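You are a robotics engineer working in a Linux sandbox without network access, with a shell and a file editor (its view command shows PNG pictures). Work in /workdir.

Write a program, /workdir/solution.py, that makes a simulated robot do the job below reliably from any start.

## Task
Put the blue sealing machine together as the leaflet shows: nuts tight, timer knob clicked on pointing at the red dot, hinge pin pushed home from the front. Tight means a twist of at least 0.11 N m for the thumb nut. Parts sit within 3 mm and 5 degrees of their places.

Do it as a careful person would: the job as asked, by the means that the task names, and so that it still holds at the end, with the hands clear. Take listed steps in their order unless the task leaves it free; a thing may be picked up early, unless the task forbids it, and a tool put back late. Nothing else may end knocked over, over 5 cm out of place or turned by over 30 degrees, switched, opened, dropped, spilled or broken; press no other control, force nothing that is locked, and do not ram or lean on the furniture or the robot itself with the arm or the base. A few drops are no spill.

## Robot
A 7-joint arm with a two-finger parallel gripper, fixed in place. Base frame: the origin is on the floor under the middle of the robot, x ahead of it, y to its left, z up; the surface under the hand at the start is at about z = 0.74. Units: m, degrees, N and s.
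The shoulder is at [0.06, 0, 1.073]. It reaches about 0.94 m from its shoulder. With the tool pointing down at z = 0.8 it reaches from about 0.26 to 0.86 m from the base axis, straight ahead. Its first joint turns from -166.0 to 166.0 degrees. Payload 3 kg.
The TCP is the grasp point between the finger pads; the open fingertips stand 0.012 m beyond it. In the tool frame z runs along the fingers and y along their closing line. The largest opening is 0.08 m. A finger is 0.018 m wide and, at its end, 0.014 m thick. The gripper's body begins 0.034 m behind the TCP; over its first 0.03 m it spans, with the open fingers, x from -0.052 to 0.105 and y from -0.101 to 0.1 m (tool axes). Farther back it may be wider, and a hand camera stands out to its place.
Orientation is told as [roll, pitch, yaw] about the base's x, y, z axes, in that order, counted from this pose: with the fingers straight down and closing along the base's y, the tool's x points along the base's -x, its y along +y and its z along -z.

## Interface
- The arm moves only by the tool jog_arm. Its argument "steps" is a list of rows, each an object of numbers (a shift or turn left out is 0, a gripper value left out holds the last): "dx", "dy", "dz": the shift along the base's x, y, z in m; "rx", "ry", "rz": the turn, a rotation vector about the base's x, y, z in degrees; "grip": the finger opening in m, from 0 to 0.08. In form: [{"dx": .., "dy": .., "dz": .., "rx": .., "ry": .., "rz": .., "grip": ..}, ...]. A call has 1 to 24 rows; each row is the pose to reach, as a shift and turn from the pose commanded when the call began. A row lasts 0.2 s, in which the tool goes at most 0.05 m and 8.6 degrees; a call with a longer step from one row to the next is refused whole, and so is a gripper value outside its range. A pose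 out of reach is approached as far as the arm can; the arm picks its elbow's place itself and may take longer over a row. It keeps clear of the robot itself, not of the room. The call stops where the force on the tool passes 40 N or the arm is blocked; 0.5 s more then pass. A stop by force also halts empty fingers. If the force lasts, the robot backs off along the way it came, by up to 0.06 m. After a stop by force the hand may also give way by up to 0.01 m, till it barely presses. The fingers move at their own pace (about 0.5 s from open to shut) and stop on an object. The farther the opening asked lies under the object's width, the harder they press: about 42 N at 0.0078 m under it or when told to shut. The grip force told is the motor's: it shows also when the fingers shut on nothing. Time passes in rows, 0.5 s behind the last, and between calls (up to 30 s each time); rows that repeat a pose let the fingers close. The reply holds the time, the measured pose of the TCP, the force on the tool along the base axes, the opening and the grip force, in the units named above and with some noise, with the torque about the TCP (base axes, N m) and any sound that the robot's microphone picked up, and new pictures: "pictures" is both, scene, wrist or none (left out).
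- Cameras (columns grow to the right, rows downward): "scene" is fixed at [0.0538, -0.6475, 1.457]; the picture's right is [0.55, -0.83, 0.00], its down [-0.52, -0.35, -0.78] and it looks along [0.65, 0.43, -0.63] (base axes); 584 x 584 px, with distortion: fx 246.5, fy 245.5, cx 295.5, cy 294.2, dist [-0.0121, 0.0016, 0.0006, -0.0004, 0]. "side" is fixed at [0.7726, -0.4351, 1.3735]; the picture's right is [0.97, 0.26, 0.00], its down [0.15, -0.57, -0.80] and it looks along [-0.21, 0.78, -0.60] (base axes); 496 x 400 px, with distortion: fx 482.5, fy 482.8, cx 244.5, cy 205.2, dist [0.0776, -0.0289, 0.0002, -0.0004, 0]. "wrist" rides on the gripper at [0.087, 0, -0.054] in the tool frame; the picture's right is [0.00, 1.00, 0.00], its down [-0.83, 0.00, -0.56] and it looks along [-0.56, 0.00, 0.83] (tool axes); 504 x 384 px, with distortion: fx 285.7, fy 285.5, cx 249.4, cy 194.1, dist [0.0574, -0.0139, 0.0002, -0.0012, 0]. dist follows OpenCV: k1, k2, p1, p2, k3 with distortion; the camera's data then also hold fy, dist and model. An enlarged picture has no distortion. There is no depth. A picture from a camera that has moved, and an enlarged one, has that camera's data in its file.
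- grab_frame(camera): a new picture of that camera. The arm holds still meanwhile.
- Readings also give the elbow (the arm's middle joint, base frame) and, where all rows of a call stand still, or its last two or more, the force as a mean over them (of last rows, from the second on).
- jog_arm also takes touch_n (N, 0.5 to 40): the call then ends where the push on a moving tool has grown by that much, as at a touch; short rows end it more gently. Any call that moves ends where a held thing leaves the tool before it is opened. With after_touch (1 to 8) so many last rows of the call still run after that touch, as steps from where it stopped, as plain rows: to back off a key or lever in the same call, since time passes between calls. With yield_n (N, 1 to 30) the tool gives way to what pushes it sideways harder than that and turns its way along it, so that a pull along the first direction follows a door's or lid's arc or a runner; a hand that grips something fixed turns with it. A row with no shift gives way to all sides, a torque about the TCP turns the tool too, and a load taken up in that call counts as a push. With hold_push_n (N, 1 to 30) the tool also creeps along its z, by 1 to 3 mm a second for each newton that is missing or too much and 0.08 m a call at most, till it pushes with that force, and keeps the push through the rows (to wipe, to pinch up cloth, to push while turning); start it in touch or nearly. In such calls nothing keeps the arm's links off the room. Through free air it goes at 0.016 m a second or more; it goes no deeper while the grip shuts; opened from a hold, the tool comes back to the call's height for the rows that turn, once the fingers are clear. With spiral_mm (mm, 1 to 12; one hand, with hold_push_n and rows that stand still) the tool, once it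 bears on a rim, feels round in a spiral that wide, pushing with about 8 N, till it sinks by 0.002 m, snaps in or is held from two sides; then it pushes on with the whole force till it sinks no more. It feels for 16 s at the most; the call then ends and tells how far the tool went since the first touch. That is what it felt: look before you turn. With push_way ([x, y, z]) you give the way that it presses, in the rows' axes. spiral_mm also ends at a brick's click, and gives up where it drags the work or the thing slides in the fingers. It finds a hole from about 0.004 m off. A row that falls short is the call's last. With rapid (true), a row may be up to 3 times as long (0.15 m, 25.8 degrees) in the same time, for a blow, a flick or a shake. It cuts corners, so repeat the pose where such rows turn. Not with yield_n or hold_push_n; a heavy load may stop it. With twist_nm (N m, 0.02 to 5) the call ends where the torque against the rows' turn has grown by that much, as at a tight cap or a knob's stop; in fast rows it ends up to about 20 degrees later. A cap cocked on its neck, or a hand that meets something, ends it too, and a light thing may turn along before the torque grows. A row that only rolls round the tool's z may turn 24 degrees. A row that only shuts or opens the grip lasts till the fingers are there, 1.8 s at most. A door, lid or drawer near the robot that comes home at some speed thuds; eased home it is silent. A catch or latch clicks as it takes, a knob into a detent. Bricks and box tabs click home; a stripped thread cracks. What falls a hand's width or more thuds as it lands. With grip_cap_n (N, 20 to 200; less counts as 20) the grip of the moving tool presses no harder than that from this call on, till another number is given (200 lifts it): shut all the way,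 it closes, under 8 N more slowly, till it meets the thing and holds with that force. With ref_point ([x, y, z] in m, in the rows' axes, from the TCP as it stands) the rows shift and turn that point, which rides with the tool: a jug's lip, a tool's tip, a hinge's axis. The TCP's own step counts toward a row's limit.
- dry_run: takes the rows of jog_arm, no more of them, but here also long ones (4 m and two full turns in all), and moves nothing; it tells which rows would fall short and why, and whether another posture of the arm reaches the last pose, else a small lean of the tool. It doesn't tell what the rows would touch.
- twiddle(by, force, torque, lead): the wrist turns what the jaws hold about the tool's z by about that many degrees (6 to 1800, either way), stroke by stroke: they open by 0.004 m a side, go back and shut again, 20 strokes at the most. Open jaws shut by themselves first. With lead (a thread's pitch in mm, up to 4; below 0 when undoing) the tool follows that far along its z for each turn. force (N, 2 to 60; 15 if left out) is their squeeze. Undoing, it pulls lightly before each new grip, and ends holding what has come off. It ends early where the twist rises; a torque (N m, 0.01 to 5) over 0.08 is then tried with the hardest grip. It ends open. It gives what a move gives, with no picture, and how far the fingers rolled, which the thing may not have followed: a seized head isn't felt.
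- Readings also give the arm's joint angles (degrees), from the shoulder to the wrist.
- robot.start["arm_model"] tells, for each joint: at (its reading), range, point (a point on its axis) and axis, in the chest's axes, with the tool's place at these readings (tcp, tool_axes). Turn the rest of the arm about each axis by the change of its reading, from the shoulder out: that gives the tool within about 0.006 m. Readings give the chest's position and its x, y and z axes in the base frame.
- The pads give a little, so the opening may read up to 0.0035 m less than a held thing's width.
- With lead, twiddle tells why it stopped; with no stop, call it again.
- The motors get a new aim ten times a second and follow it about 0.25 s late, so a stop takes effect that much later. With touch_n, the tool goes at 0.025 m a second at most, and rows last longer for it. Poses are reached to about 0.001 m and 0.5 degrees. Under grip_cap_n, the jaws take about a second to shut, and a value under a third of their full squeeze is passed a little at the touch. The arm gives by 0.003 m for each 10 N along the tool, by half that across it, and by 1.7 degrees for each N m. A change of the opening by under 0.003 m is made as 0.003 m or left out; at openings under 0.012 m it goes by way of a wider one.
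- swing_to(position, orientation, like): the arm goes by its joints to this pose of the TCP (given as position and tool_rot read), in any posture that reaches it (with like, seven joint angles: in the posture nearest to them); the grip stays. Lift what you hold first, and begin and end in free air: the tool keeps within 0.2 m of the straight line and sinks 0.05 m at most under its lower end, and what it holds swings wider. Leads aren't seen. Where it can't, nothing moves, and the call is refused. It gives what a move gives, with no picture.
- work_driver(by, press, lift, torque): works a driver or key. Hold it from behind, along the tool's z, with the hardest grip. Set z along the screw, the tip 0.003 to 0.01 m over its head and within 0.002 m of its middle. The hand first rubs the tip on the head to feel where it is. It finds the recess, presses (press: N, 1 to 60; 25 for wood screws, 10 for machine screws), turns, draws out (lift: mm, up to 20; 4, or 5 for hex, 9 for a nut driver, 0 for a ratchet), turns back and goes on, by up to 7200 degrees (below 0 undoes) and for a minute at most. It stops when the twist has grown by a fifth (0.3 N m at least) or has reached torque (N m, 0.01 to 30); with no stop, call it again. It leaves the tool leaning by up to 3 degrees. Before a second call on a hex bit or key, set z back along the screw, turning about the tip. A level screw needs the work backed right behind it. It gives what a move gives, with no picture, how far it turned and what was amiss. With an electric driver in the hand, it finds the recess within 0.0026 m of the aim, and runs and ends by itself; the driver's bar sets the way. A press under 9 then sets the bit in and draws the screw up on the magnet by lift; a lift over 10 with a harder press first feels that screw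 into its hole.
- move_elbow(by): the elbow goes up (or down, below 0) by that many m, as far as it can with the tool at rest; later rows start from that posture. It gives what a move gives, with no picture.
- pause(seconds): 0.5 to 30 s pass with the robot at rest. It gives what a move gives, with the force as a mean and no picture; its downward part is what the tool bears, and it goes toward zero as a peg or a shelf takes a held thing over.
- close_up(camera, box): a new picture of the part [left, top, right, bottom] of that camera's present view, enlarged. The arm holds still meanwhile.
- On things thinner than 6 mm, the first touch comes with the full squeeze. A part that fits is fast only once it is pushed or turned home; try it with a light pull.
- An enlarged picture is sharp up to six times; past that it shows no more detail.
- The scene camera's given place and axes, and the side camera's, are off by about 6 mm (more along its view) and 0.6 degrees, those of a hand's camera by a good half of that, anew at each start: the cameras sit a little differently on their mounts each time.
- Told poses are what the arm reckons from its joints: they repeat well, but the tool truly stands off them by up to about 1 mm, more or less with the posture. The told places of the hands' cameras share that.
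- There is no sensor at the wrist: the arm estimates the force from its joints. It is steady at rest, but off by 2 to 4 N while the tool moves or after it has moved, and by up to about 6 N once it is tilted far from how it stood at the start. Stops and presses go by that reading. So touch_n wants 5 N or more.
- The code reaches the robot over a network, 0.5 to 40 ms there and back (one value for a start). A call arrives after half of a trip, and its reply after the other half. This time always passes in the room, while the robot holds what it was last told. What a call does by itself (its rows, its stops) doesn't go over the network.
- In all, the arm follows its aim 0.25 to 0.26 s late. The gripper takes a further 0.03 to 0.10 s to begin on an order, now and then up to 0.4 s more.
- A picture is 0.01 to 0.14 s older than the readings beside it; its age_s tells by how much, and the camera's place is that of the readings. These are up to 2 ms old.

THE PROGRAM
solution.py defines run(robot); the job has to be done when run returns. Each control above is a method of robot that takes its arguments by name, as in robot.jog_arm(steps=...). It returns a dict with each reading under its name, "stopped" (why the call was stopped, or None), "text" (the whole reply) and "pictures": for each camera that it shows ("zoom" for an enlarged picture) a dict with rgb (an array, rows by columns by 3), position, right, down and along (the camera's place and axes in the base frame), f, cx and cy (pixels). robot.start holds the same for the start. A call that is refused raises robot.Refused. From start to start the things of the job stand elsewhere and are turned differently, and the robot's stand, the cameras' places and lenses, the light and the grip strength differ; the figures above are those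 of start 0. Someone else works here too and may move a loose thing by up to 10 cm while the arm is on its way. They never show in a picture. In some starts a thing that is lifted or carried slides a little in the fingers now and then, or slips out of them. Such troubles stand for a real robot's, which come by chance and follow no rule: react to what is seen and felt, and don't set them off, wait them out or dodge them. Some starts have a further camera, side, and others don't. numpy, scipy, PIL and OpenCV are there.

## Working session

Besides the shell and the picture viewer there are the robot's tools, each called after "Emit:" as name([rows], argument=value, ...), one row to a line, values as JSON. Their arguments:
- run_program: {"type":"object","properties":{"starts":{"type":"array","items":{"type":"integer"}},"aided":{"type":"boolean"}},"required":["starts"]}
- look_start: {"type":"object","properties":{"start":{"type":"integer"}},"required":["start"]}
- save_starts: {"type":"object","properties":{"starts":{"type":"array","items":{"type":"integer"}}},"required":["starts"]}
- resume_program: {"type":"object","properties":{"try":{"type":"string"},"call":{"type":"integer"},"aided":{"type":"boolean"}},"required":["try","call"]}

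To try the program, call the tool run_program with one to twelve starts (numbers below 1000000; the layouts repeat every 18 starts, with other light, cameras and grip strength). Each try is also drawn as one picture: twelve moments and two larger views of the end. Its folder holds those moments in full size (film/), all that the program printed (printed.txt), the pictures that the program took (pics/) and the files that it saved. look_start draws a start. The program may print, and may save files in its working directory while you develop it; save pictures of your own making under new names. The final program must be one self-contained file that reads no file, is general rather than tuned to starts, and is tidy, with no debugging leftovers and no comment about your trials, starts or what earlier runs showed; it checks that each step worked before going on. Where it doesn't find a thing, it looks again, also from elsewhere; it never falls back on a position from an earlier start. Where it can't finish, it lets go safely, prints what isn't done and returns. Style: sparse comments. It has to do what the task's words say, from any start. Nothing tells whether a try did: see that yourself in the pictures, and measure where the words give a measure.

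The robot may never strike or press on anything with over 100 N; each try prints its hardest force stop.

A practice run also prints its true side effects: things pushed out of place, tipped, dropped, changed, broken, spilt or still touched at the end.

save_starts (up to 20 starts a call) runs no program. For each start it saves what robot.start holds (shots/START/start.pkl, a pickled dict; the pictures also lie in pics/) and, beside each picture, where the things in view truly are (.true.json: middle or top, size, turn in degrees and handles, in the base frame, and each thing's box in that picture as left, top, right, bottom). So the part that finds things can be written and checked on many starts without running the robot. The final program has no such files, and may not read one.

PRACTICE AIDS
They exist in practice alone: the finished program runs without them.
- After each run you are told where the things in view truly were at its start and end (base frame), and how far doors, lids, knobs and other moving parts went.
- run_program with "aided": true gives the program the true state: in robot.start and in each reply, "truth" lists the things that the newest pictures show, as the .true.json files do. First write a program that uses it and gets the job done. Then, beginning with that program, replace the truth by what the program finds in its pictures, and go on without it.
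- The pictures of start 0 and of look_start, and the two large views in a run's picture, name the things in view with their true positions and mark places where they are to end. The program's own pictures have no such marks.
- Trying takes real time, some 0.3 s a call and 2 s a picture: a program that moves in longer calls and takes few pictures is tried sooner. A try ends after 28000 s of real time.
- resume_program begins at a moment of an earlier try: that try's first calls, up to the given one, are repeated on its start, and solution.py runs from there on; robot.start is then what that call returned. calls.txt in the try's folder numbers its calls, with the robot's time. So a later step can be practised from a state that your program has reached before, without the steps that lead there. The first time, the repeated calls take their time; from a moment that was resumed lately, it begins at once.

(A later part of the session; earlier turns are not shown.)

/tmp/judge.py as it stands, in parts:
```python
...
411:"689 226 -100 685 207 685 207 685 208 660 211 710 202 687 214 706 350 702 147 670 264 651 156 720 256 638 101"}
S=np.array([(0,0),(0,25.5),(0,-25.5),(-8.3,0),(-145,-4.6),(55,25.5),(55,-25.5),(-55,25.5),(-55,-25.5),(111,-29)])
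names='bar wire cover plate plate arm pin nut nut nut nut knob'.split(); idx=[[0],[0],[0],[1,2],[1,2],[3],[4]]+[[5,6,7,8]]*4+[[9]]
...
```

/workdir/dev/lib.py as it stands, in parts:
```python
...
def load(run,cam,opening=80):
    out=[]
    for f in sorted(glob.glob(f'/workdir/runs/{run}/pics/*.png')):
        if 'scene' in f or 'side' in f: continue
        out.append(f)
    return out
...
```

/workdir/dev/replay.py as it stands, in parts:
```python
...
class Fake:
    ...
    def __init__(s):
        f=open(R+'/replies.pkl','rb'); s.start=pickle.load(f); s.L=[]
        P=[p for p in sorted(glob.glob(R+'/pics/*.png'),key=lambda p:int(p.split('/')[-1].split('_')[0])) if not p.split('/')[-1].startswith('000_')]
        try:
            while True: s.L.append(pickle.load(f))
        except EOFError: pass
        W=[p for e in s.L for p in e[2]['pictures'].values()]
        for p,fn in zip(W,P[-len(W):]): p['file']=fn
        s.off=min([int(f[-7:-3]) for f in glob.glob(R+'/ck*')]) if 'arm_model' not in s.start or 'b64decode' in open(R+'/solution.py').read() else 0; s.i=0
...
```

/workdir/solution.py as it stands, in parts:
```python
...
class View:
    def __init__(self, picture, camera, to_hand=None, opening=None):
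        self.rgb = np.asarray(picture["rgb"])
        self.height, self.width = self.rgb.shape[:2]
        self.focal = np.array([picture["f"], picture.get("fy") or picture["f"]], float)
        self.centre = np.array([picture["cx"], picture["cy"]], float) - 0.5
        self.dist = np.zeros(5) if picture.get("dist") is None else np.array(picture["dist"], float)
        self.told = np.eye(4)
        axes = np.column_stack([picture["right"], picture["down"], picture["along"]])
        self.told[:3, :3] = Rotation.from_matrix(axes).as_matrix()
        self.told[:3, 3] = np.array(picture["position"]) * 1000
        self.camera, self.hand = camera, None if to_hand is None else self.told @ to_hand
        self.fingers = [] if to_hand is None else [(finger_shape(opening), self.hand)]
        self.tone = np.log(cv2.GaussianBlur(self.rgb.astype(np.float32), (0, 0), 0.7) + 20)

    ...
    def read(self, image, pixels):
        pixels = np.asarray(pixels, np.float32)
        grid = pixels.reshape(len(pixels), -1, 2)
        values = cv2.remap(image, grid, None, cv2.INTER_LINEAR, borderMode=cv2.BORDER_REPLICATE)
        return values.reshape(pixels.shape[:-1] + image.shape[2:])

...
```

Emit:
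run_program(starts=[433,500,501,502,503,504,505,506,507,508,509,510])

```text
start 433: the program ran to its end; ended at 901 s after 760 calls; force stops 0; side effects: none; picture: runs/079_start433/film.png
truly, at the start (base frame, m): sealer base middle [0.793, 0.1, 0.788], turned -88.0 degrees; insulating bar middle [0.721, 0.46, 0.754], turned -7.0 degrees; heating wire middle [0.71, 0.369, 0.753], turned -7.0 degrees; wire cover middle [0.715, 0.414, 0.756], turned -7.0 degrees; clamp plate middle [0.726, 0.502, 0.753], turned -7.0 degrees; clamp plate middle [0.705, 0.328, 0.753], turned -7.0 degrees; pressing arm middle [0.57, 0.099, 0.755], turned -131.0 degrees; hinge pin middle [0.582, -0.143, 0.767], turned -75.0 degrees; thumb nut middle [0.598, -0.064, 0.747], turned -91.0 degrees; thumb nut middle [0.646, -0.158, 0.747], turned 78.0 degrees; thumb nut middle [0.654, -0.099, 0.747], turned 115.0 degrees; thumb nut middle [0.709, -0.069, 0.747], turned 89.0 degrees; timer knob middle [0.784, -0.103, 0.748], turned -63.0 degrees
truly, at the end (base frame, m): sealer base middle [0.786, 0.099, 0.788], turned -91.0 degrees; insulating bar middle [0.785, 0.08, 0.8], turned 90.0 degrees; heating wire middle [0.785, 0.079, 0.804], turned 90.0 degrees; wire cover middle [0.785, 0.08, 0.802], turned 89.0 degrees; clamp plate middle [0.76, 0.08, 0.801], turned 90.0 degrees; clamp plate middle [0.811, 0.079, 0.801], turned 89.0 degrees; pressing arm middle [0.786, 0.088, 0.822], turned -90.0 degrees; hinge pin middle [0.782, 0.224, 0.825], turned -91.0 degrees; thumb nut middle [0.811, 0.024, 0.81], turned -140.0 degrees; thumb nut middle [0.812, 0.134, 0.81], turned 73.0 degrees; thumb nut middle [0.761, 0.134, 0.81], turned -89.0 degrees; thumb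 nut middle [0.76, 0.024, 0.81], turned -98.0 degrees; timer knob middle [0.756, -0.032, 0.807], turned -90.0 degrees; parts rest middle [0.715, 0.415, 0.746], turned -97.0 degrees; sealer leaflet middle [0.967, 0.06, 0.873], turned -86.0 degrees; pin block middle [0.582, -0.143, 0.761], turned -76.0 degrees

start 500: the program ran to its end; ended at 901 s after 739 calls; force stops 0; side effects: none; picture: runs/079_start500/film.png
truly, at the start (base frame, m): sealer base middle [0.778, 0.097, 0.788], turned -102.0 degrees; insulating bar middle [0.756, 0.436, 0.754], turned -1.0 degrees; heating wire middle [0.754, 0.345, 0.753], turned -1.0 degrees; wire cover middle [0.755, 0.39, 0.756], turned -1.0 degrees; clamp plate middle [0.757, 0.479, 0.753], turned -1.0 degrees; clamp plate middle [0.753, 0.304, 0.753], turned -1.0 degrees; pressing arm middle [0.603, 0.093, 0.755], turned -66.0 degrees; hinge pin middle [0.68, -0.217, 0.767], turned -88.0 degrees; thumb nut middle [0.625, -0.098, 0.747], turned 63.0 degrees; thumb nut middle [0.572, -0.129, 0.747], turned 108.0 degrees; thumb nut middle [0.682, -0.144, 0.747], turned 105.0 degrees; thumb nut middle [0.724, -0.114, 0.747], turned 126.0 degrees; timer knob middle [0.813, -0.094, 0.748], turned -65.0 degrees; tartlet insert middle [0.575, -0.316, 0.751], turned -91.0 degrees; short divider middle [0.65, -0.316, 0.759], turned -90.0 degrees; pin block middle [0.68, -0.218, 0.761], turned -88.0 degrees
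truly, at the end (base frame, m): sealer base middle [0.78, 0.096, 0.788], turned -102.0 degrees; insulating bar middle [0.776, 0.076, 0.8], turned 78.0 degrees; heating wire middle [0.775, 0.077, 0.804], turned 78.0 degrees; wire cover middle [0.777, 0.077, 0.802], turned 78.0 degrees; clamp plate middle [0.751, 0.081, 0.801], turned 78.0 degrees; clamp plate middle [0.801, 0.071, 0.801], turned 78.0 degrees; pressing arm middle [0.778, 0.085, 0.822], turned -102.0 degrees; hinge pin middle [0.8, 0.219, 0.825], turned -102.0 degrees; thumb nut middle [0.762, 0.135, 0.81], turned 70.0 degrees; thumb nut middle [0.79, 0.017, 0.81], turned 85.0 degrees; thumb nut middle [0.812, 0.125, 0.81], turned 43.0 degrees; thumb nut middle [0.74, 0.028, 0.81], turned 44.0 degrees; timer knob middle [0.725, -0.026, 0.807], turned -101.0 degrees; parts rest middle [0.755, 0.391, 0.746], turned -91.0 degrees; sealer leaflet middle [0.968, 0.092, 0.873], turned -90.0 degrees

start 501: the program ran to its end; ended at 921 s after 736 calls; force stops 0; side effects: none; picture: runs/079_start501/film.png
truly, at the start (base frame, m): sealer base middle [0.698, 0.226, 0.788], turned -98.0 degrees; insulating bar middle [0.624, 0.594, 0.754], turned 7.0 degrees; heating wire middle [0.636, 0.504, 0.753], turned 7.0 degrees; wire cover middle [0.63, 0.548, 0.756], turned 7.0 degrees; clamp plate middle [0.619, 0.637, 0.753], turned 7.0 degrees; clamp plate middle [0.641, 0.463, 0.753], turned 7.0 degrees; pressing arm middle [0.458, 0.278, 0.755], turned -159.0 degrees; hinge pin middle [0.507, 0.024, 0.767], turned -102.0 degrees; thumb nut middle [0.564, 0.106, 0.747], turned 126.0 degrees; thumb nut middle [0.621, 0.029, 0.747], turned 118.0 degrees; thumb nut middle [0.69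, 0.044, 0.747], turned 69.0 degrees; thumb nut middle [0.672, -0.023, 0.747], turned 114.0 degrees; timer knob middle [0.801, 0.049, 0.748], turned -155.0 degrees; pin block middle [0.507, 0.023, 0.761], turned -102.0 degrees; tartlet insert middle [0.525, -0.166, 0.751], turned -91.0 degrees
truly, at the end (base frame, m): sealer base middle [0.695, 0.226, 0.788], turned -98.0 degrees; insulating bar middle [0.692, 0.206, 0.8], turned 82.0 degrees; heating wire middle [0.692, 0.206, 0.804], turned 82.0 degrees; wire cover middle [0.692, 0.207, 0.802], turned 82.0 degrees; clamp plate middle [0.667, 0.209, 0.801], turned 82.0 degrees; clamp plate middle [0.717, 0.202, 0.801], turned 82.0 degrees; pressing arm middle [0.694, 0.214, 0.822], turned -98.0 degrees; hinge pin middle [0.709, 0.351, 0.825], turned -99.0 degrees; thumb nut middle [0.71, 0.148, 0.81], turned 102.0 degrees; thumb nut middle [0.675, 0.264, 0.81], turned 144.0 degrees; thumb nut middle [0.659, 0.155, 0.81], turned 3.0 degrees; thumb nut middle [0.725, 0.257, 0.81], turned 91.0 degrees; timer knob middle [0.648, 0.1, 0.807], turned -98.0 degrees; sealer leaflet middle [0.91, 0.358, 0.873], turned -84.0 degrees; parts rest middle [0.63, 0.549, 0.746], turned -83.0 degrees; pin block middle [0.507, 0.024, 0.761], turned -102.0 degrees

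start 502: the program ran to its end; ended at 943 s after 773 calls; force stops 0; side effects: none; picture: runs/079_start502/film.png
truly, at the start (base frame, m): sealer base middle [0.744, 0.343, 0.788], turned 92.0 degrees; insulating bar middle [0.566, 0.663, 0.754], turned 2.0 degrees; heating wire middle [0.569, 0.572, 0.753], turned 2.0 degrees; wire cover middle [0.567, 0.617, 0.756], turned 2.0 degrees; clamp plate middle [0.565, 0.706, 0.753], turned 2.0 degrees; clamp plate middle [0.57, 0.532, 0.753], turned 2.0 degrees; pressing arm middle [0.519, 0.348, 0.755], turned -145.0 degrees; hinge pin middle [0.517, 0.188, 0.767], turned -114.0 degrees; thumb nut middle [0.649, 0.206, 0.747], turned 94.0 degrees; thumb nut middle [0.616, 0.108, 0.747], turned 84.0 degrees; thumb nut middle [0.627, 0.159, 0.747], turned 88.0 degrees; thumb nut middle [0.574, 0.115, 0.747], turned 43.0 degrees; timer knob middle [0.716, 0.086, 0.748], turned -82.0 degrees
truly, at the end (base frame, m): sealer base middle [0.739, 0.343, 0.788], turned 93.0 degrees; insulating bar middle [0.738, 0.363, 0.8], turned 93.0 degrees; heating wire middle [0.738, 0.363, 0.804], turned 93.0 degrees; wire cover middle [0.737, 0.364, 0.802], turned 93.0 degrees; clamp plate middle [0.763, 0.364, 0.801], turned 93.0 degrees; clamp plate middle [0.713, 0.361, 0.801], turned 93.0 degrees; pressing arm middle [0.738, 0.355, 0.822], turned 93.0 degrees; hinge pin middle [0.751, 0.219, 0.825], turned 93.0 degrees; thumb nut middle [0.761, 0.42, 0.81], turned 52.0 degrees; thumb nut middle [0.767, 0.31, 0.81], turned 71.0 degrees; thumb nut middle [0.716, 0.307, 0.81], turned 61.0 degrees; thumb nut middle [0.71, 0.417, 0.81], turned 9.0 degrees; timer knob middle [0.761, 0.476, 0.807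], turned 95.0 degrees; sealer leaflet middle [0.915, 0.356, 0.873], turned -87.0 degrees; pin block middle [0.517, 0.187, 0.761], turned -114.0 degrees; long divider middle [0.68, -0.066, 0.759], turned -90.0 degrees

start 503: the program ran to its end; ended at 910 s after 769 calls; force stops 0; side effects: none; picture: runs/079_start503/film.png
truly, at the start (base frame, m): sealer base middle [0.721, 0.132, 0.788], turned -101.0 degrees; insulating bar middle [0.623, 0.508, 0.754], turned 21.0 degrees; heating wire middle [0.657, 0.423, 0.753], turned 21.0 degrees; wire cover middle [0.64, 0.465, 0.756], turned 21.0 degrees; clamp plate middle [0.608, 0.548, 0.753], turned 21.0 degrees; clamp plate middle [0.672, 0.385, 0.753], turned 21.0 degrees; pressing arm middle [0.546, 0.151, 0.755], turned -83.0 degrees; hinge pin middle [0.452, 0.013, 0.767], turned -96.0 degrees; thumb nut middle [0.6, -0.07, 0.747], turned 85.0 degrees; thumb nut middle [0.491, -0.082, 0.747], turned -97.0 degrees; thumb nut middle [0.616, 0.011, 0.747], turned 86.0 degrees; thumb nut middle [0.708, -0.133, 0.747], turned 124.0 degrees; timer knob middle [0.791, -0.075, 0.748], turned 100.0 degrees; pin block middle [0.452, 0.013, 0.761], turned -96.0 degrees
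truly, at the end (base frame, m): sealer base middle [0.721, 0.132, 0.788], turned -102.0 degrees; insulating bar middle [0.717, 0.112, 0.8], turned 78.0 degrees; heating wire middle [0.717, 0.112, 0.804], turned 78.0 degrees; wire cover middle [0.717, 0.112, 0.802], turned 78.0 degrees; clamp plate middle [0.692, 0.117, 0.801], turned 78.0 degrees; clamp plate middle [0.741, 0.106, 0.801], turned 78.0 degrees; pressing arm middle [0.718, 0.12, 0.822], turned -102.0 degrees; hinge pin middle [0.742, 0.255, 0.825], turned -102.0 degrees; thumb nut middle [0.703, 0.171, 0.81], turned 77.0 degrees; thumb nut middle [0.73, 0.053, 0.81], turned -47.0 degrees; thumb nut middle [0.753, 0.161, 0.81], turned -48.0 degrees; thumb nut middle [0.68, 0.063, 0.81], turned 106.0 degrees; timer knob middle [0.666, 0.009, 0.807], turned -102.0 degrees; sealer leaflet middle [0.923, 0.182, 0.873], turned -93.0 degrees; parts rest middle [0.64, 0.466, 0.746], turned -69.0 degrees; pin block middle [0.452, 0.013, 0.761], turned -96.0 degrees

start 504: the program ran to its end; ended at 887 s after 736 calls; force stops 0; side effects: none; picture: runs/079_start504/film.png
truly, at the start (base frame, m): sealer base middle [0.695, 0.236, 0.788], turned -102.0 degrees; insulating bar middle [0.606, 0.602, 0.754], turned 13.0 degrees; heating wire middle [0.626, 0.514, 0.753], turned 13.0 degrees; wire cover middle [0.616, 0.557, 0.756], turned 13.0 degrees; clamp plate middle [0.596, 0.644, 0.753], turned 13.0 degrees; clamp plate middle [0.635, 0.474, 0.753], turned 13.0 degrees; pressing arm middle [0.471, 0.321, 0.755], turned -85.0 degrees; hinge pin middle [0.485, 0.108, 0.767], turned -60.0 degrees; thumb nut middle [0.556, 0.1, 0.747], turned 87.0 degrees; thumb nut middle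 [0.585, 0.044, 0.747], turned 86.0 degrees; thumb nut middle [0.65, 0.011, 0.747], turned 88.0 degrees; thumb nut middle [0.607, -0.009, 0.747], turned 116.0 degrees; timer knob middle [0.834, 0.109, 0.748], turned -80.0 degrees; pin block middle [0.485, 0.108, 0.761], turned -60.0 degrees; parts rest middle [0.616, 0.558, 0.746], turned -77.0 degrees
truly, at the end (base frame, m): sealer base middle [0.69, 0.236, 0.788], turned -103.0 degrees; insulating bar middle [0.685, 0.217, 0.8], turned 77.0 degrees; heating wire middle [0.685, 0.217, 0.804], turned 77.0 degrees; wire cover middle [0.685, 0.218, 0.802], turned 77.0 degrees; clamp plate middle [0.661, 0.222, 0.801], turned 77.0 degrees; clamp plate middle [0.71, 0.211, 0.801], turned 77.0 degrees; pressing arm middle [0.688, 0.225, 0.822], turned -103.0 degrees; hinge pin middle [0.714, 0.36, 0.825], turned -103.0 degrees; thumb nut middle [0.698, 0.157, 0.81], turned 83.0 degrees; thumb nut middle [0.673, 0.276, 0.81], turned 82.0 degrees; thumb nut middle [0.649, 0.169, 0.81], turned 53.0 degrees; thumb nut middle [0.723, 0.264, 0.81], turned 97.0 degrees; timer knob middle [0.633, 0.115, 0.807], turned -102.0 degrees; sealer leaflet middle [0.908, 0.366, 0.873], turned -84.0 degrees; parts rest middle [0.616, 0.558, 0.746], turned -77.0 degrees; pin block middle [0.485, 0.108, 0.761], turned -61.0 degrees

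start 505: the program ran to its end; ended at 827 s after 711 calls; force stops 0; side effects: none; picture: runs/079_start505/film.png
truly, at the start (base frame, m): sealer base middle [0.793, 0.1, 0.788], turned -88.0 degrees; insulating bar middle [0.721, 0.46, 0.754], turned -7.0 degrees; heating wire middle [0.71, 0.369, 0.753], turned -7.0 degrees; wire cover middle [0.715, 0.414, 0.756], turned -7.0 degrees; clamp plate middle [0.726, 0.502, 0.753], turned -7.0 degrees; clamp plate middle [0.705, 0.328, 0.753], turned -7.0 degrees; pressing arm middle [0.57, 0.099, 0.755], turned -131.0 degrees; hinge pin middle [0.582, -0.143, 0.767], turned -75.0 degrees; thumb nut middle [0.598, -0.064, 0.747], turned -91.0 degrees; thumb nut middle [0.646, -0.158, 0.747], turned 78.0 degrees; thumb nut middle [0.654, -0.099, 0.747], turned 115.0 degrees; thumb nut middle [0.709, -0.069, 0.747], turned 89.0 degrees; timer knob middle [0.784, -0.103, 0.748], turned -63.0 degrees; pin block middle [0.582, -0.143, 0.761], turned -75.0 degrees; tartlet insert middle [0.575, -0.316, 0.751], turned -91.0 degrees; short divider middle [0.65, -0.316, 0.759], turned -90.0 degrees
truly, at the end (base frame, m): sealer base middle [0.789, 0.099, 0.788], turned -89.0 degrees; insulating bar middle [0.789, 0.079, 0.8], turned 91.0 degrees; heating wire middle [0.789, 0.079, 0.804], turned 91.0 degrees; wire cover middle [0.788, 0.079, 0.802], turned 91.0 degrees; clamp plate middle [0.764, 0.078, 0.801], turned 91.0 degrees; clamp plate middle [0.814, 0.079, 0.801], turned 91.0 degrees; pressing arm middle [0.789, 0.087, 0.822], turned -89.0 degrees; hinge pin middle [0.782, 0.224, 0.825], turned -89.0 degrees; thumb nut middle [0.816, 0.024, 0.81], turned -123.0 degrees; thumb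 nut middle [0.814, 0.134, 0.81], turned 86.0 degrees; thumb nut middle [0.763, 0.133, 0.81], turned 121.0 degrees; thumb nut middle [0.765, 0.023, 0.81], turned 17.0 degrees; timer knob middle [0.762, -0.033, 0.807], turned -88.0 degrees; parts rest middle [0.715, 0.415, 0.746], turned -97.0 degrees; sealer leaflet middle [0.967, 0.06, 0.873], turned -86.0 degrees; pin block middle [0.582, -0.143, 0.761], turned -75.0 degrees

start 506: the program ran to its end; ended at 854 s after 734 calls; force stops 0; side effects: none; picture: runs/079_start506/film.png
truly, at the start (base frame, m): sealer base middle [0.446, 0.659, 0.788], turned -48.0 degrees; insulating bar middle [0.132, 0.749, 0.754], turned 48.0 degrees; heating wire middle [0.2, 0.688, 0.753], turned 48.0 degrees; wire cover middle [0.167, 0.718, 0.756], turned 48.0 degrees; clamp plate middle [0.101, 0.778, 0.753], turned 48.0 degrees; clamp plate middle [0.23, 0.661, 0.753], turned 48.0 degrees; pressing arm middle [0.295, 0.504, 0.755], turned -165.0 degrees; hinge pin middle [0.508, 0.438, 0.767], turned -66.0 degrees; thumb nut middle [0.425, 0.448, 0.747], turned 140.0 degrees; thumb nut middle [0.571, 0.372, 0.747], turned 155.0 degrees; thumb nut middle [0.667, 0.583, 0.747], turned 104.0 degrees; thumb nut middle [0.621, 0.597, 0.747], turned -119.0 degrees; timer knob middle [0.67, 0.511, 0.748], turned 34.0 degrees; pin block middle [0.508, 0.438, 0.761], turned -66.0 degrees
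truly, at the end (base frame, m): sealer base middle [0.443, 0.656, 0.788], turned -49.0 degrees; insulating bar middle [0.455, 0.641, 0.8], turned 131.0 degrees; heating wire middle [0.455, 0.641, 0.804], turned 131.0 degrees; wire cover middle [0.454, 0.642, 0.802], turned 131.0 degrees; clamp plate middle [0.436, 0.625, 0.801], turned 131.0 degrees; clamp plate middle [0.474, 0.657, 0.801], turned 131.0 degrees; pressing arm middle [0.45, 0.647, 0.822], turned -49.0 degrees; hinge pin middle [0.357, 0.748, 0.825], turned -49.0 degrees; thumb nut middle [0.511, 0.616, 0.81], turned 160.0 degrees; thumb nut middle [0.4, 0.666, 0.81], turned 116.0 degrees; thumb nut middle [0.472, 0.583, 0.81], turned 104.0 degrees; thumb nut middle [0.439, 0.699, 0.81], turned -114.0 degrees; timer knob middle [0.507, 0.538, 0.807], turned -49.0 degrees; parts rest middle [0.166, 0.719, 0.746], turned -42.0 degrees; sealer leaflet middle [0.545, 0.875, 0.873], turned -53.0 degrees; pin block middle [0.508, 0.438, 0.761], turned -66.0 degrees

start 507: the program ran to its end; ended at 1089 s after 869 calls; force stops 0; side effects: none; picture: runs/079_start507/film.png
truly, at the start (base frame, m): sealer base middle [0.491, 0.127, 0.788], turned 84.0 degrees; insulating bar middle [0.652, 0.52, 0.754], turned -14.0 degrees; heating wire middle [0.629, 0.432, 0.753], turned -14.0 degrees; wire cover middle [0.64, 0.475, 0.756], turned -14.0 degrees; clamp plate middle [0.662, 0.561, 0.753], turned -14.0 degrees; clamp plate middle [0.619, 0.392, 0.753], turned -14.0 degrees; pressing arm middle [0.753, 0.168, 0.755], turned -110.0 degrees; hinge pin middle [0.615, 0.005, 0.767], turned -72.0 degrees; thumb nut middle [0.654, 0.08, 0.747], turned 65.0 degrees; thumb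 nut middle [0.687, -0.068, 0.747], turned 78.0 degrees; thumb nut middle [0.737, -0.012, 0.747], turned 21.0 degrees; thumb nut middle [0.855, -0.071, 0.747], turned 123.0 degrees; timer knob middle [0.891, -0.028, 0.748], turned -171.0 degrees; tartlet insert middle [0.575, -0.216, 0.751], turned -91.0 degrees; short divider middle [0.65, -0.216, 0.759], turned -90.0 degrees; pin block middle [0.616, 0.004, 0.761], turned -72.0 degrees
truly, at the end (base frame, m): sealer base middle [0.488, 0.128, 0.788], turned 84.0 degrees; insulating bar middle [0.49, 0.148, 0.8], turned 84.0 degrees; heating wire middle [0.49, 0.148, 0.804], turned 84.0 degrees; wire cover middle [0.49, 0.148, 0.802], turned 84.0 degrees; clamp plate middle [0.515, 0.144, 0.801], turned 84.0 degrees; clamp plate middle [0.465, 0.15, 0.801], turned 84.0 degrees; pressing arm middle [0.489, 0.139, 0.822], turned 83.0 degrees; hinge pin middle [0.479, 0.003, 0.825], turned 84.0 degrees; thumb nut middle [0.471, 0.205, 0.81], turned 42.0 degrees; thumb nut middle [0.51, 0.09, 0.81], turned 85.0 degrees; thumb nut middle [0.459, 0.096, 0.81], turned 0.0 degrees; thumb nut middle [0.522, 0.2, 0.81], turned 131.0 degrees; timer knob middle [0.532, 0.255, 0.807], turned 84.0 degrees; pin block middle [0.615, 0.005, 0.761], turned -72.0 degrees; tartlet insert middle [0.575, -0.216, 0.751], turned -91.0 degrees; short divider middle [0.65, -0.216, 0.759], turned -90.0 degrees

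start 508: the program ran to its end; ended at 994 s after 806 calls; force stops 0; side effects: none; picture: runs/079_start508/film.png
truly, at the start (base frame, m): sealer base middle [0.709, 0.1, 0.788], turned -91.0 degrees; insulating bar middle [0.667, 0.455, 0.754], turned 16.0 degrees; heating wire middle [0.692, 0.368, 0.753], turned 16.0 degrees; wire cover middle [0.679, 0.411, 0.756], turned 16.0 degrees; clamp plate middle [0.656, 0.497, 0.753], turned 16.0 degrees; clamp plate middle [0.703, 0.328, 0.753], turned 16.0 degrees; pressing arm middle [0.513, 0.088, 0.755], turned -131.0 degrees; hinge pin middle [0.593, -0.178, 0.767], turned -69.0 degrees; thumb nut middle [0.628, -0.109, 0.747], turned 96.0 degrees; thumb nut middle [0.575, -0.119, 0.747], turned 93.0 degrees; thumb nut middle [0.866, -0.073, 0.747], turned 99.0 degrees; thumb nut middle [0.756, -0.139, 0.747], turned 92.0 degrees; timer knob middle [0.907, -0.072, 0.748], turned -72.0 degrees; pin block middle [0.594, -0.179, 0.761], turned -69.0 degrees
truly, at the end (base frame, m): sealer base middle [0.707, 0.1, 0.788], turned -91.0 degrees; insulating bar middle [0.706, 0.08, 0.8], turned 89.0 degrees; heating wire middle [0.706, 0.08, 0.804], turned -91.0 degrees; wire cover middle [0.706, 0.08, 0.802], turned 89.0 degrees; clamp plate middle [0.681, 0.08, 0.801], turned 89.0 degrees; clamp plate middle [0.731, 0.079, 0.801], turned -91.0 degrees; pressing arm middle [0.707, 0.088, 0.822], turned -91.0 degrees; hinge pin middle [0.704, 0.224, 0.825], turned -91.0 degrees; thumb nut middle [0.682, 0.135, 0.81], turned 83.0 degrees; thumb nut middle [0.731, 0.024, 0.81], turned 128.0 degrees; thumb nut middle [0.68, 0.025, 0.81], turned 68.0 degrees; thumb nut middle [0.733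, 0.134, 0.81], turned 47.0 degrees; timer knob middle [0.676, -0.031, 0.807], turned -92.0 degrees; parts rest middle [0.679, 0.412, 0.746], turned -74.0 degrees; sealer leaflet middle [0.926, 0.219, 0.873], turned -85.0 degrees; pin block middle [0.594, -0.179, 0.761], turned -70.0 degrees

start 509: the program ran to its end; ended at 959 s after 763 calls; force stops 0; side effects: none; picture: runs/079_start509/film.png
truly, at the start (base frame, m): sealer base middle [0.744, 0.34, 0.788], turned -90.0 degrees; insulating bar middle [0.561, 0.641, 0.754], turned -10.0 degrees; heating wire middle [0.545, 0.552, 0.753], turned -10.0 degrees; wire cover middle [0.553, 0.596, 0.756], turned -10.0 degrees; clamp plate middle [0.568, 0.684, 0.753], turned -10.0 degrees; clamp plate middle [0.538, 0.511, 0.753], turned -10.0 degrees; pressing arm middle [0.523, 0.291, 0.755], turned 143.0 degrees; hinge pin middle [0.53, 0.13, 0.767], turned -102.0 degrees; thumb nut middle [0.61, 0.141, 0.747], turned 164.0 degrees; thumb nut middle [0.591, 0.06, 0.747], turned 100.0 degrees; thumb nut middle [0.804, 0.147, 0.747], turned 110.0 degrees; thumb nut middle [0.653, 0.07, 0.747], turned 84.0 degrees; timer knob middle [0.727, 0.139, 0.748], turned -65.0 degrees; pin block middle [0.53, 0.129, 0.761], turned -102.0 degrees; tartlet insert middle [0.525, -0.066, 0.751], turned -91.0 degrees; short divider middle [0.6, -0.066, 0.759], turned -90.0 degrees
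truly, at the end (base frame, m): sealer base middle [0.745, 0.34, 0.788], turned -91.0 degrees; insulating bar middle [0.745, 0.32, 0.8], turned 89.0 degrees; heating wire middle [0.745, 0.321, 0.804], turned 89.0 degrees; wire cover middle [0.745, 0.321, 0.802], turned -91.0 degrees; clamp plate middle [0.72, 0.32, 0.801], turned 89.0 degrees; clamp plate middle [0.771, 0.321, 0.801], turned 89.0 degrees; pressing arm middle [0.745, 0.328, 0.822], turned -91.0 degrees; hinge pin middle [0.742, 0.465, 0.825], turned -91.0 degrees; thumb nut middle [0.72, 0.375, 0.81], turned 127.0 degrees; thumb nut middle [0.77, 0.265, 0.81], turned 105.0 degrees; thumb nut middle [0.719, 0.265, 0.81], turned 116.0 degrees; thumb nut middle [0.771, 0.375, 0.81], turned 68.0 degrees; timer knob middle [0.715, 0.21, 0.807], turned -90.0 degrees; sealer leaflet middle [0.916, 0.395, 0.873], turned -86.0 degrees; parts rest middle [0.553, 0.597, 0.746], turned -100.0 degrees; pin block middle [0.53, 0.13, 0.761], turned -103.0 degrees

start 510: the program ran to its end; ended at 869 s after 740 calls; force stops 0; side effects: none; picture: runs/079_start510/film.png
truly, at the start (base frame, m): sealer base middle [0.758, 0.059, 0.788], turned -89.0 degrees; insulating bar middle [0.735, 0.402, 0.754], turned -23.0 degrees; heating wire middle [0.7, 0.318, 0.753], turned -23.0 degrees; wire cover middle [0.718, 0.36, 0.756], turned -23.0 degrees; clamp plate middle [0.752, 0.442, 0.753], turned -23.0 degrees; clamp plate middle [0.684, 0.28, 0.753], turned -23.0 degrees; pressing arm middle [0.582, 0.055, 0.755], turned -80.0 degrees; hinge pin middle [0.526, -0.192, 0.767], turned -81.0 degrees; thumb nut middle [0.647, -0.16, 0.747], turned 109.0 degrees; thumb nut middle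 [0.743, -0.134, 0.747], turned 102.0 degrees; thumb nut middle [0.604, -0.144, 0.747], turned 23.0 degrees; thumb nut middle [0.67, -0.099, 0.747], turned -153.0 degrees; timer knob middle [0.819, -0.189, 0.748], turned -16.0 degrees; parts rest middle [0.718, 0.361, 0.746], turned -113.0 degrees
truly, at the end (base frame, m): sealer base middle [0.756, 0.059, 0.788], turned -90.0 degrees; insulating bar middle [0.756, 0.039, 0.8], turned 91.0 degrees; heating wire middle [0.756, 0.039, 0.804], turned 91.0 degrees; wire cover middle [0.756, 0.039, 0.802], turned 90.0 degrees; clamp plate middle [0.731, 0.038, 0.801], turned 91.0 degrees; clamp plate middle [0.781, 0.039, 0.801], turned 90.0 degrees; pressing arm middle [0.756, 0.047, 0.822], turned -90.0 degrees; hinge pin middle [0.751, 0.184, 0.825], turned -90.0 degrees; thumb nut middle [0.731, 0.094, 0.81], turned 141.0 degrees; thumb nut middle [0.731, -0.016, 0.81], turned -161.0 degrees; thumb nut middle [0.782, -0.016, 0.81], turned 13.0 degrees; thumb nut middle [0.782, 0.094, 0.81], turned -163.0 degrees; timer knob middle [0.728, -0.072, 0.807], turned -90.0 degrees; parts rest middle [0.718, 0.361, 0.746], turned -113.0 degrees; sealer leaflet middle [0.925, 0.061, 0.873], turned -90.0 degrees; pin block middle [0.527, -0.192, 0.761], turned -81.0 degrees
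```

```bash
cd /workdir; cmp solution.py runs/079_start510/solution.py && echo same; cat runs/079_*/printed.txt | wc -c
python - <<'E'
s=open('/tmp/judge.py').read(); i=s.index('D={'); k=s.index('S=np.array')
D='''D={433:"786 99 -90.5 785 80 785 79 785 80 760 80 811 79 786 88 782 224 811 24 812 134 761 134 760 24 756 -32",
500:"780 96 -102 776 76 775 77 777 77 751 81 801 71 778 85 800 219 762 135 790 17 812 125 740 28 725 -26",
501:"695 226 -98 692 206 692 206 692 207 667 209 717 202 694 214 709 351 710 148 675 264 659 155 725 257 648 100",
502:"739 343 93 738 363 738 363 737 364 763 364 713 361 738 355 751 219 761 420 767 310 716 307 710 417 761 476",
503:"721 132 -102 717 112 717 112 717 112 692 117 741 106 718 120 742 255 703 171 730 53 753 161 680 63 666 9",
504:"690 236 -103 685 217 685 217 685 218 661 222 710 211 688 225 714 360 698 157 673 276 649 169 723 264 633 115",
505:"789 99 -89 789 79 789 79 788 79 764 78 814 79 789 87 782 224 816 24 814 134 763 133 765 23 762 -33",
506:"443 656 -49 455 641 455 641 454 642 436 625 474 657 450 647 357 748 511 616 400 666 472 583 439 699 507 538",
507:"488 128 84 490 148 490 148 490 148 515 144 465 150 489 139 479 3 471 205 510 90 459 96 522 200 532 255",
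508:"707 100 -91 706 80 706 80 706 80 681 80 731 79 707 88 704 224 682 135 731 24 680 25 733 134 676 -31",
509:"745 340 -91 745 320 745 321 745 321 720 320 771 321 745 328 742 465 720 375 770 265 719 265 771 375 715 210",
510:"756 59 -90 756 39 756 39 756 39 731 38 781 39 756 47 751 184 731 94 731 -16 782 -16 782 94 728 -72"}
'''
exec(s[:i]+D+s[k:])
import glob,json
for d in sorted(glob.glob('runs/079_*')):
    fs=sorted(glob.glob(d+'/pics/*.png'),key=lambda p:int(p.split('/')[-1].split('_')[0]))[3:]; W=[]
    for f in fs:
        if 'zoom' in f: W[-1][3]+=1; continue
        p=json.load(open(f[:-4]+'.json')); W.append([int(f.split('/')[-1].split('_')[0]),np.degrees(np.arctan2(p['right'][1],p['right'][0])),p['position'][2],0])
    hits=[i for i in range(10,len(W)-1) if abs((W[i+1][1]-W[i][1]-90+180)%360-180)<1.2 and abs(W[i][2]-W[i+1][2])<0.01 and W[i][2]>0.92]
    print(d[-3:],[[w[0] for w in W[i-3:i+1]] for i in hits])
E
```

```text
same
0
433 worst 1.3 mm bar
500 worst 1.5 mm pin
501 worst 1.3 mm pin
502 worst 1.4 mm cover
503 worst 1.4 mm plate
504 worst 1.6 mm cover
505 worst 1.3 mm cover
506 worst 2.4 mm cover
507 worst 1.5 mm knob
508 worst 1.3 mm plate
509 worst 1.7 mm plate
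510 worst 1.1 mm plate
433 [[315, 318, 320, 324], [330, 333, 344, 347]]
500 [[23, 26, 31, 34], [42, 45, 49, 52]]
501 [[32, 35, 38, 42], [45, 48, 51, 55]]
502 []
503 [[51, 54, 58, 60]]
504 [[26, 32, 35, 38], [712, 715, 718, 720]]
505 []
506 []
507 [[38, 42, 45, 48], [810, 812, 820, 822]]
508 [[438, 441, 449, 451], [461, 465, 467, 469], [480, 493, 495, 497], [503, 507, 518, 520]]
509 [[45, 48, 51, 54]]
510 [[714, 718, 720, 723]]
```

```bash
cd /workdir; L(){ ls runs/079_start$1/pics/*wrist.png | sed 's/.*\///' | sort -n | awk -F_ -v a=$2 -v b=$3 '$1>=a && $1<=b{printf "%s ",$1}'; }; python - "433 $(L 433 300 349)" "507 $(L 507 805 850)" "508 $(L 508 438 525)" "510 $(L 510 708 730)" "504 $(L 504 705 730)" <<'E'
import cv2,numpy as np,sys
rows=[]
for a in sys.argv[1:]:
    s,*ks=a.split(); print(a); ims=[]
    for k in ks[:12 if s in('433','508') else 6]:
        im=cv2.resize(cv2.imread(f'runs/079_start{s}/pics/{k}_wrist.png'),(252,192),interpolation=cv2.INTER_AREA); im=np.uint8(255*(im/255)**.75); cv2.putText(im,f'{s}:{k}',(4,14),0,0.5,(0,255,255),1); ims.append(im)
    ims+=[0*ims[0]]*(-len(ims)%6); rows+=[np.hstack(ims[i:i+6]) for i in range(0,len(ims),6)]
cv2.imwrite('pics/m.png',np.vstack(rows))
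E
```

```text
433 301 304 307 315 318 320 324 327 330 333 344 347 
507 810 812 820 822 825 827 829 841 843 850 
508 438 441 449 451 455 458 461 465 467 469 473 476 480 493 495 497 500 503 507 518 520 523 
510 714 718 720 723 725 727 729 
504 712 715 718 720 722 724 726 
```

View /workdir/pics/m.png

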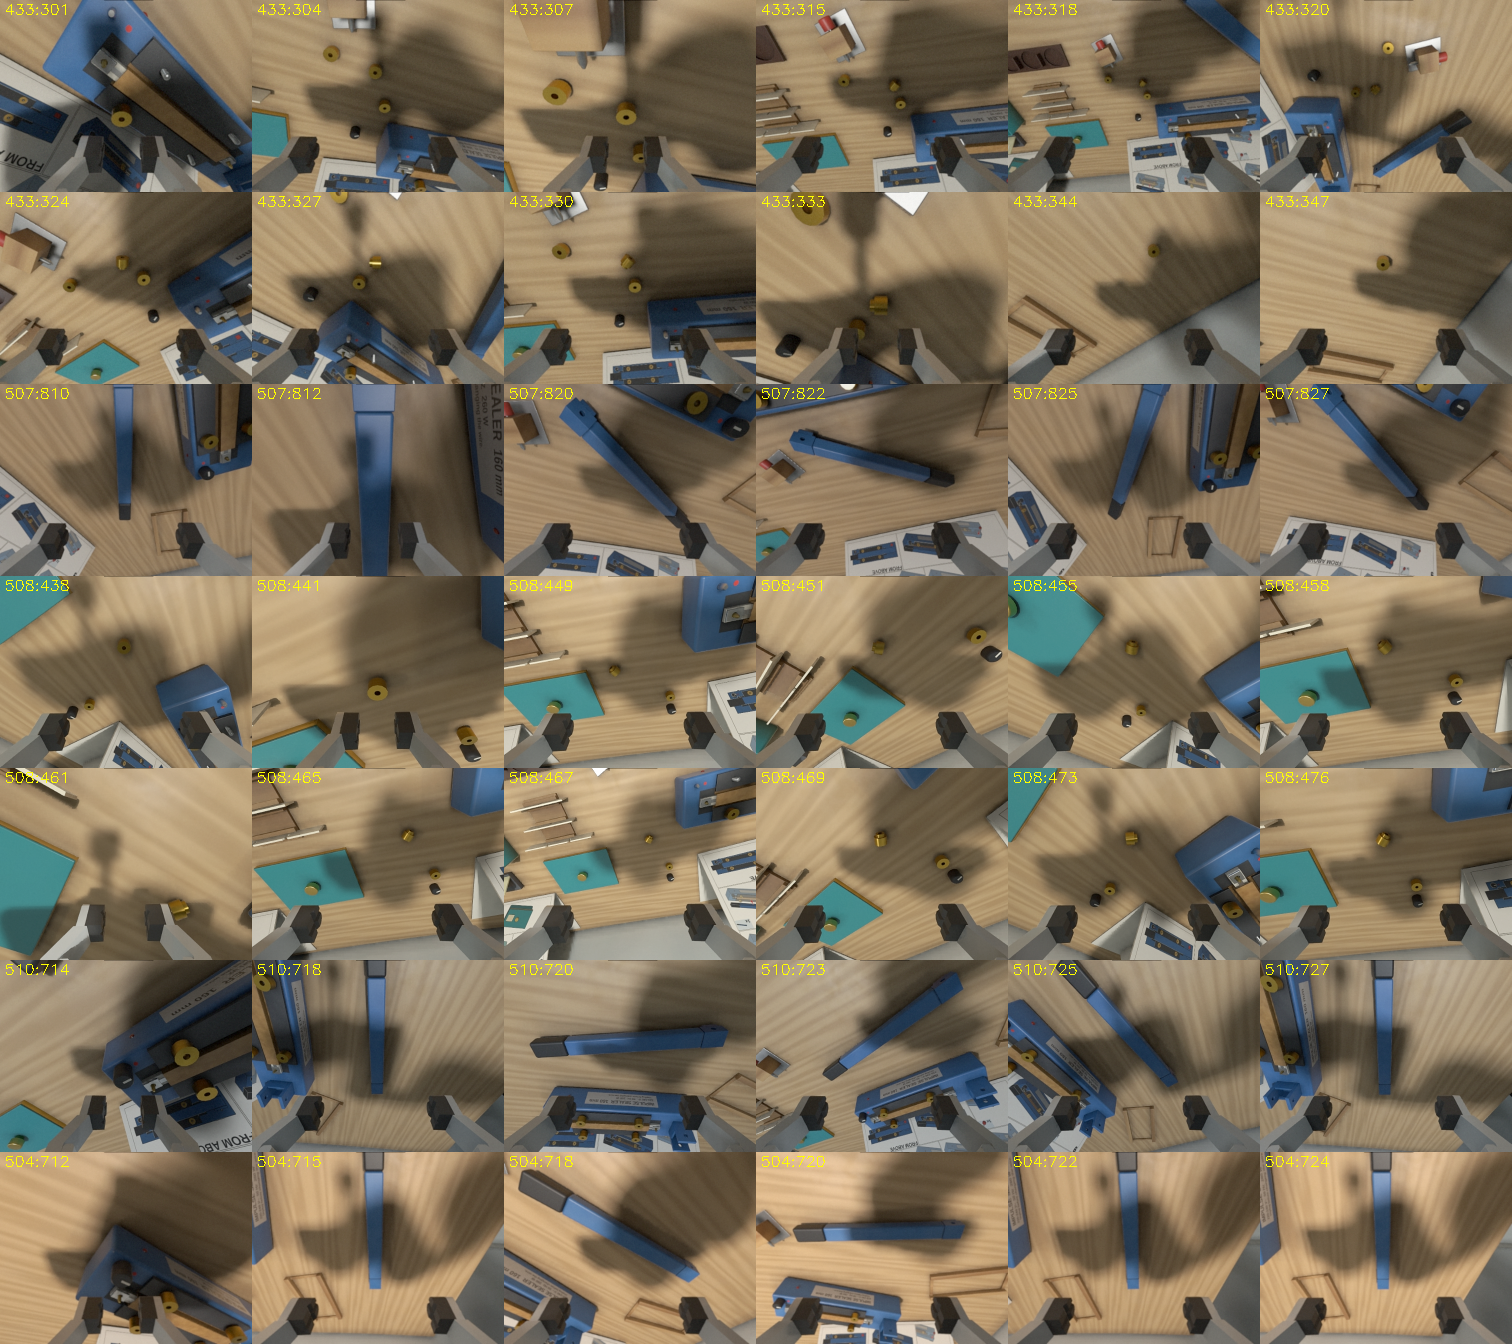

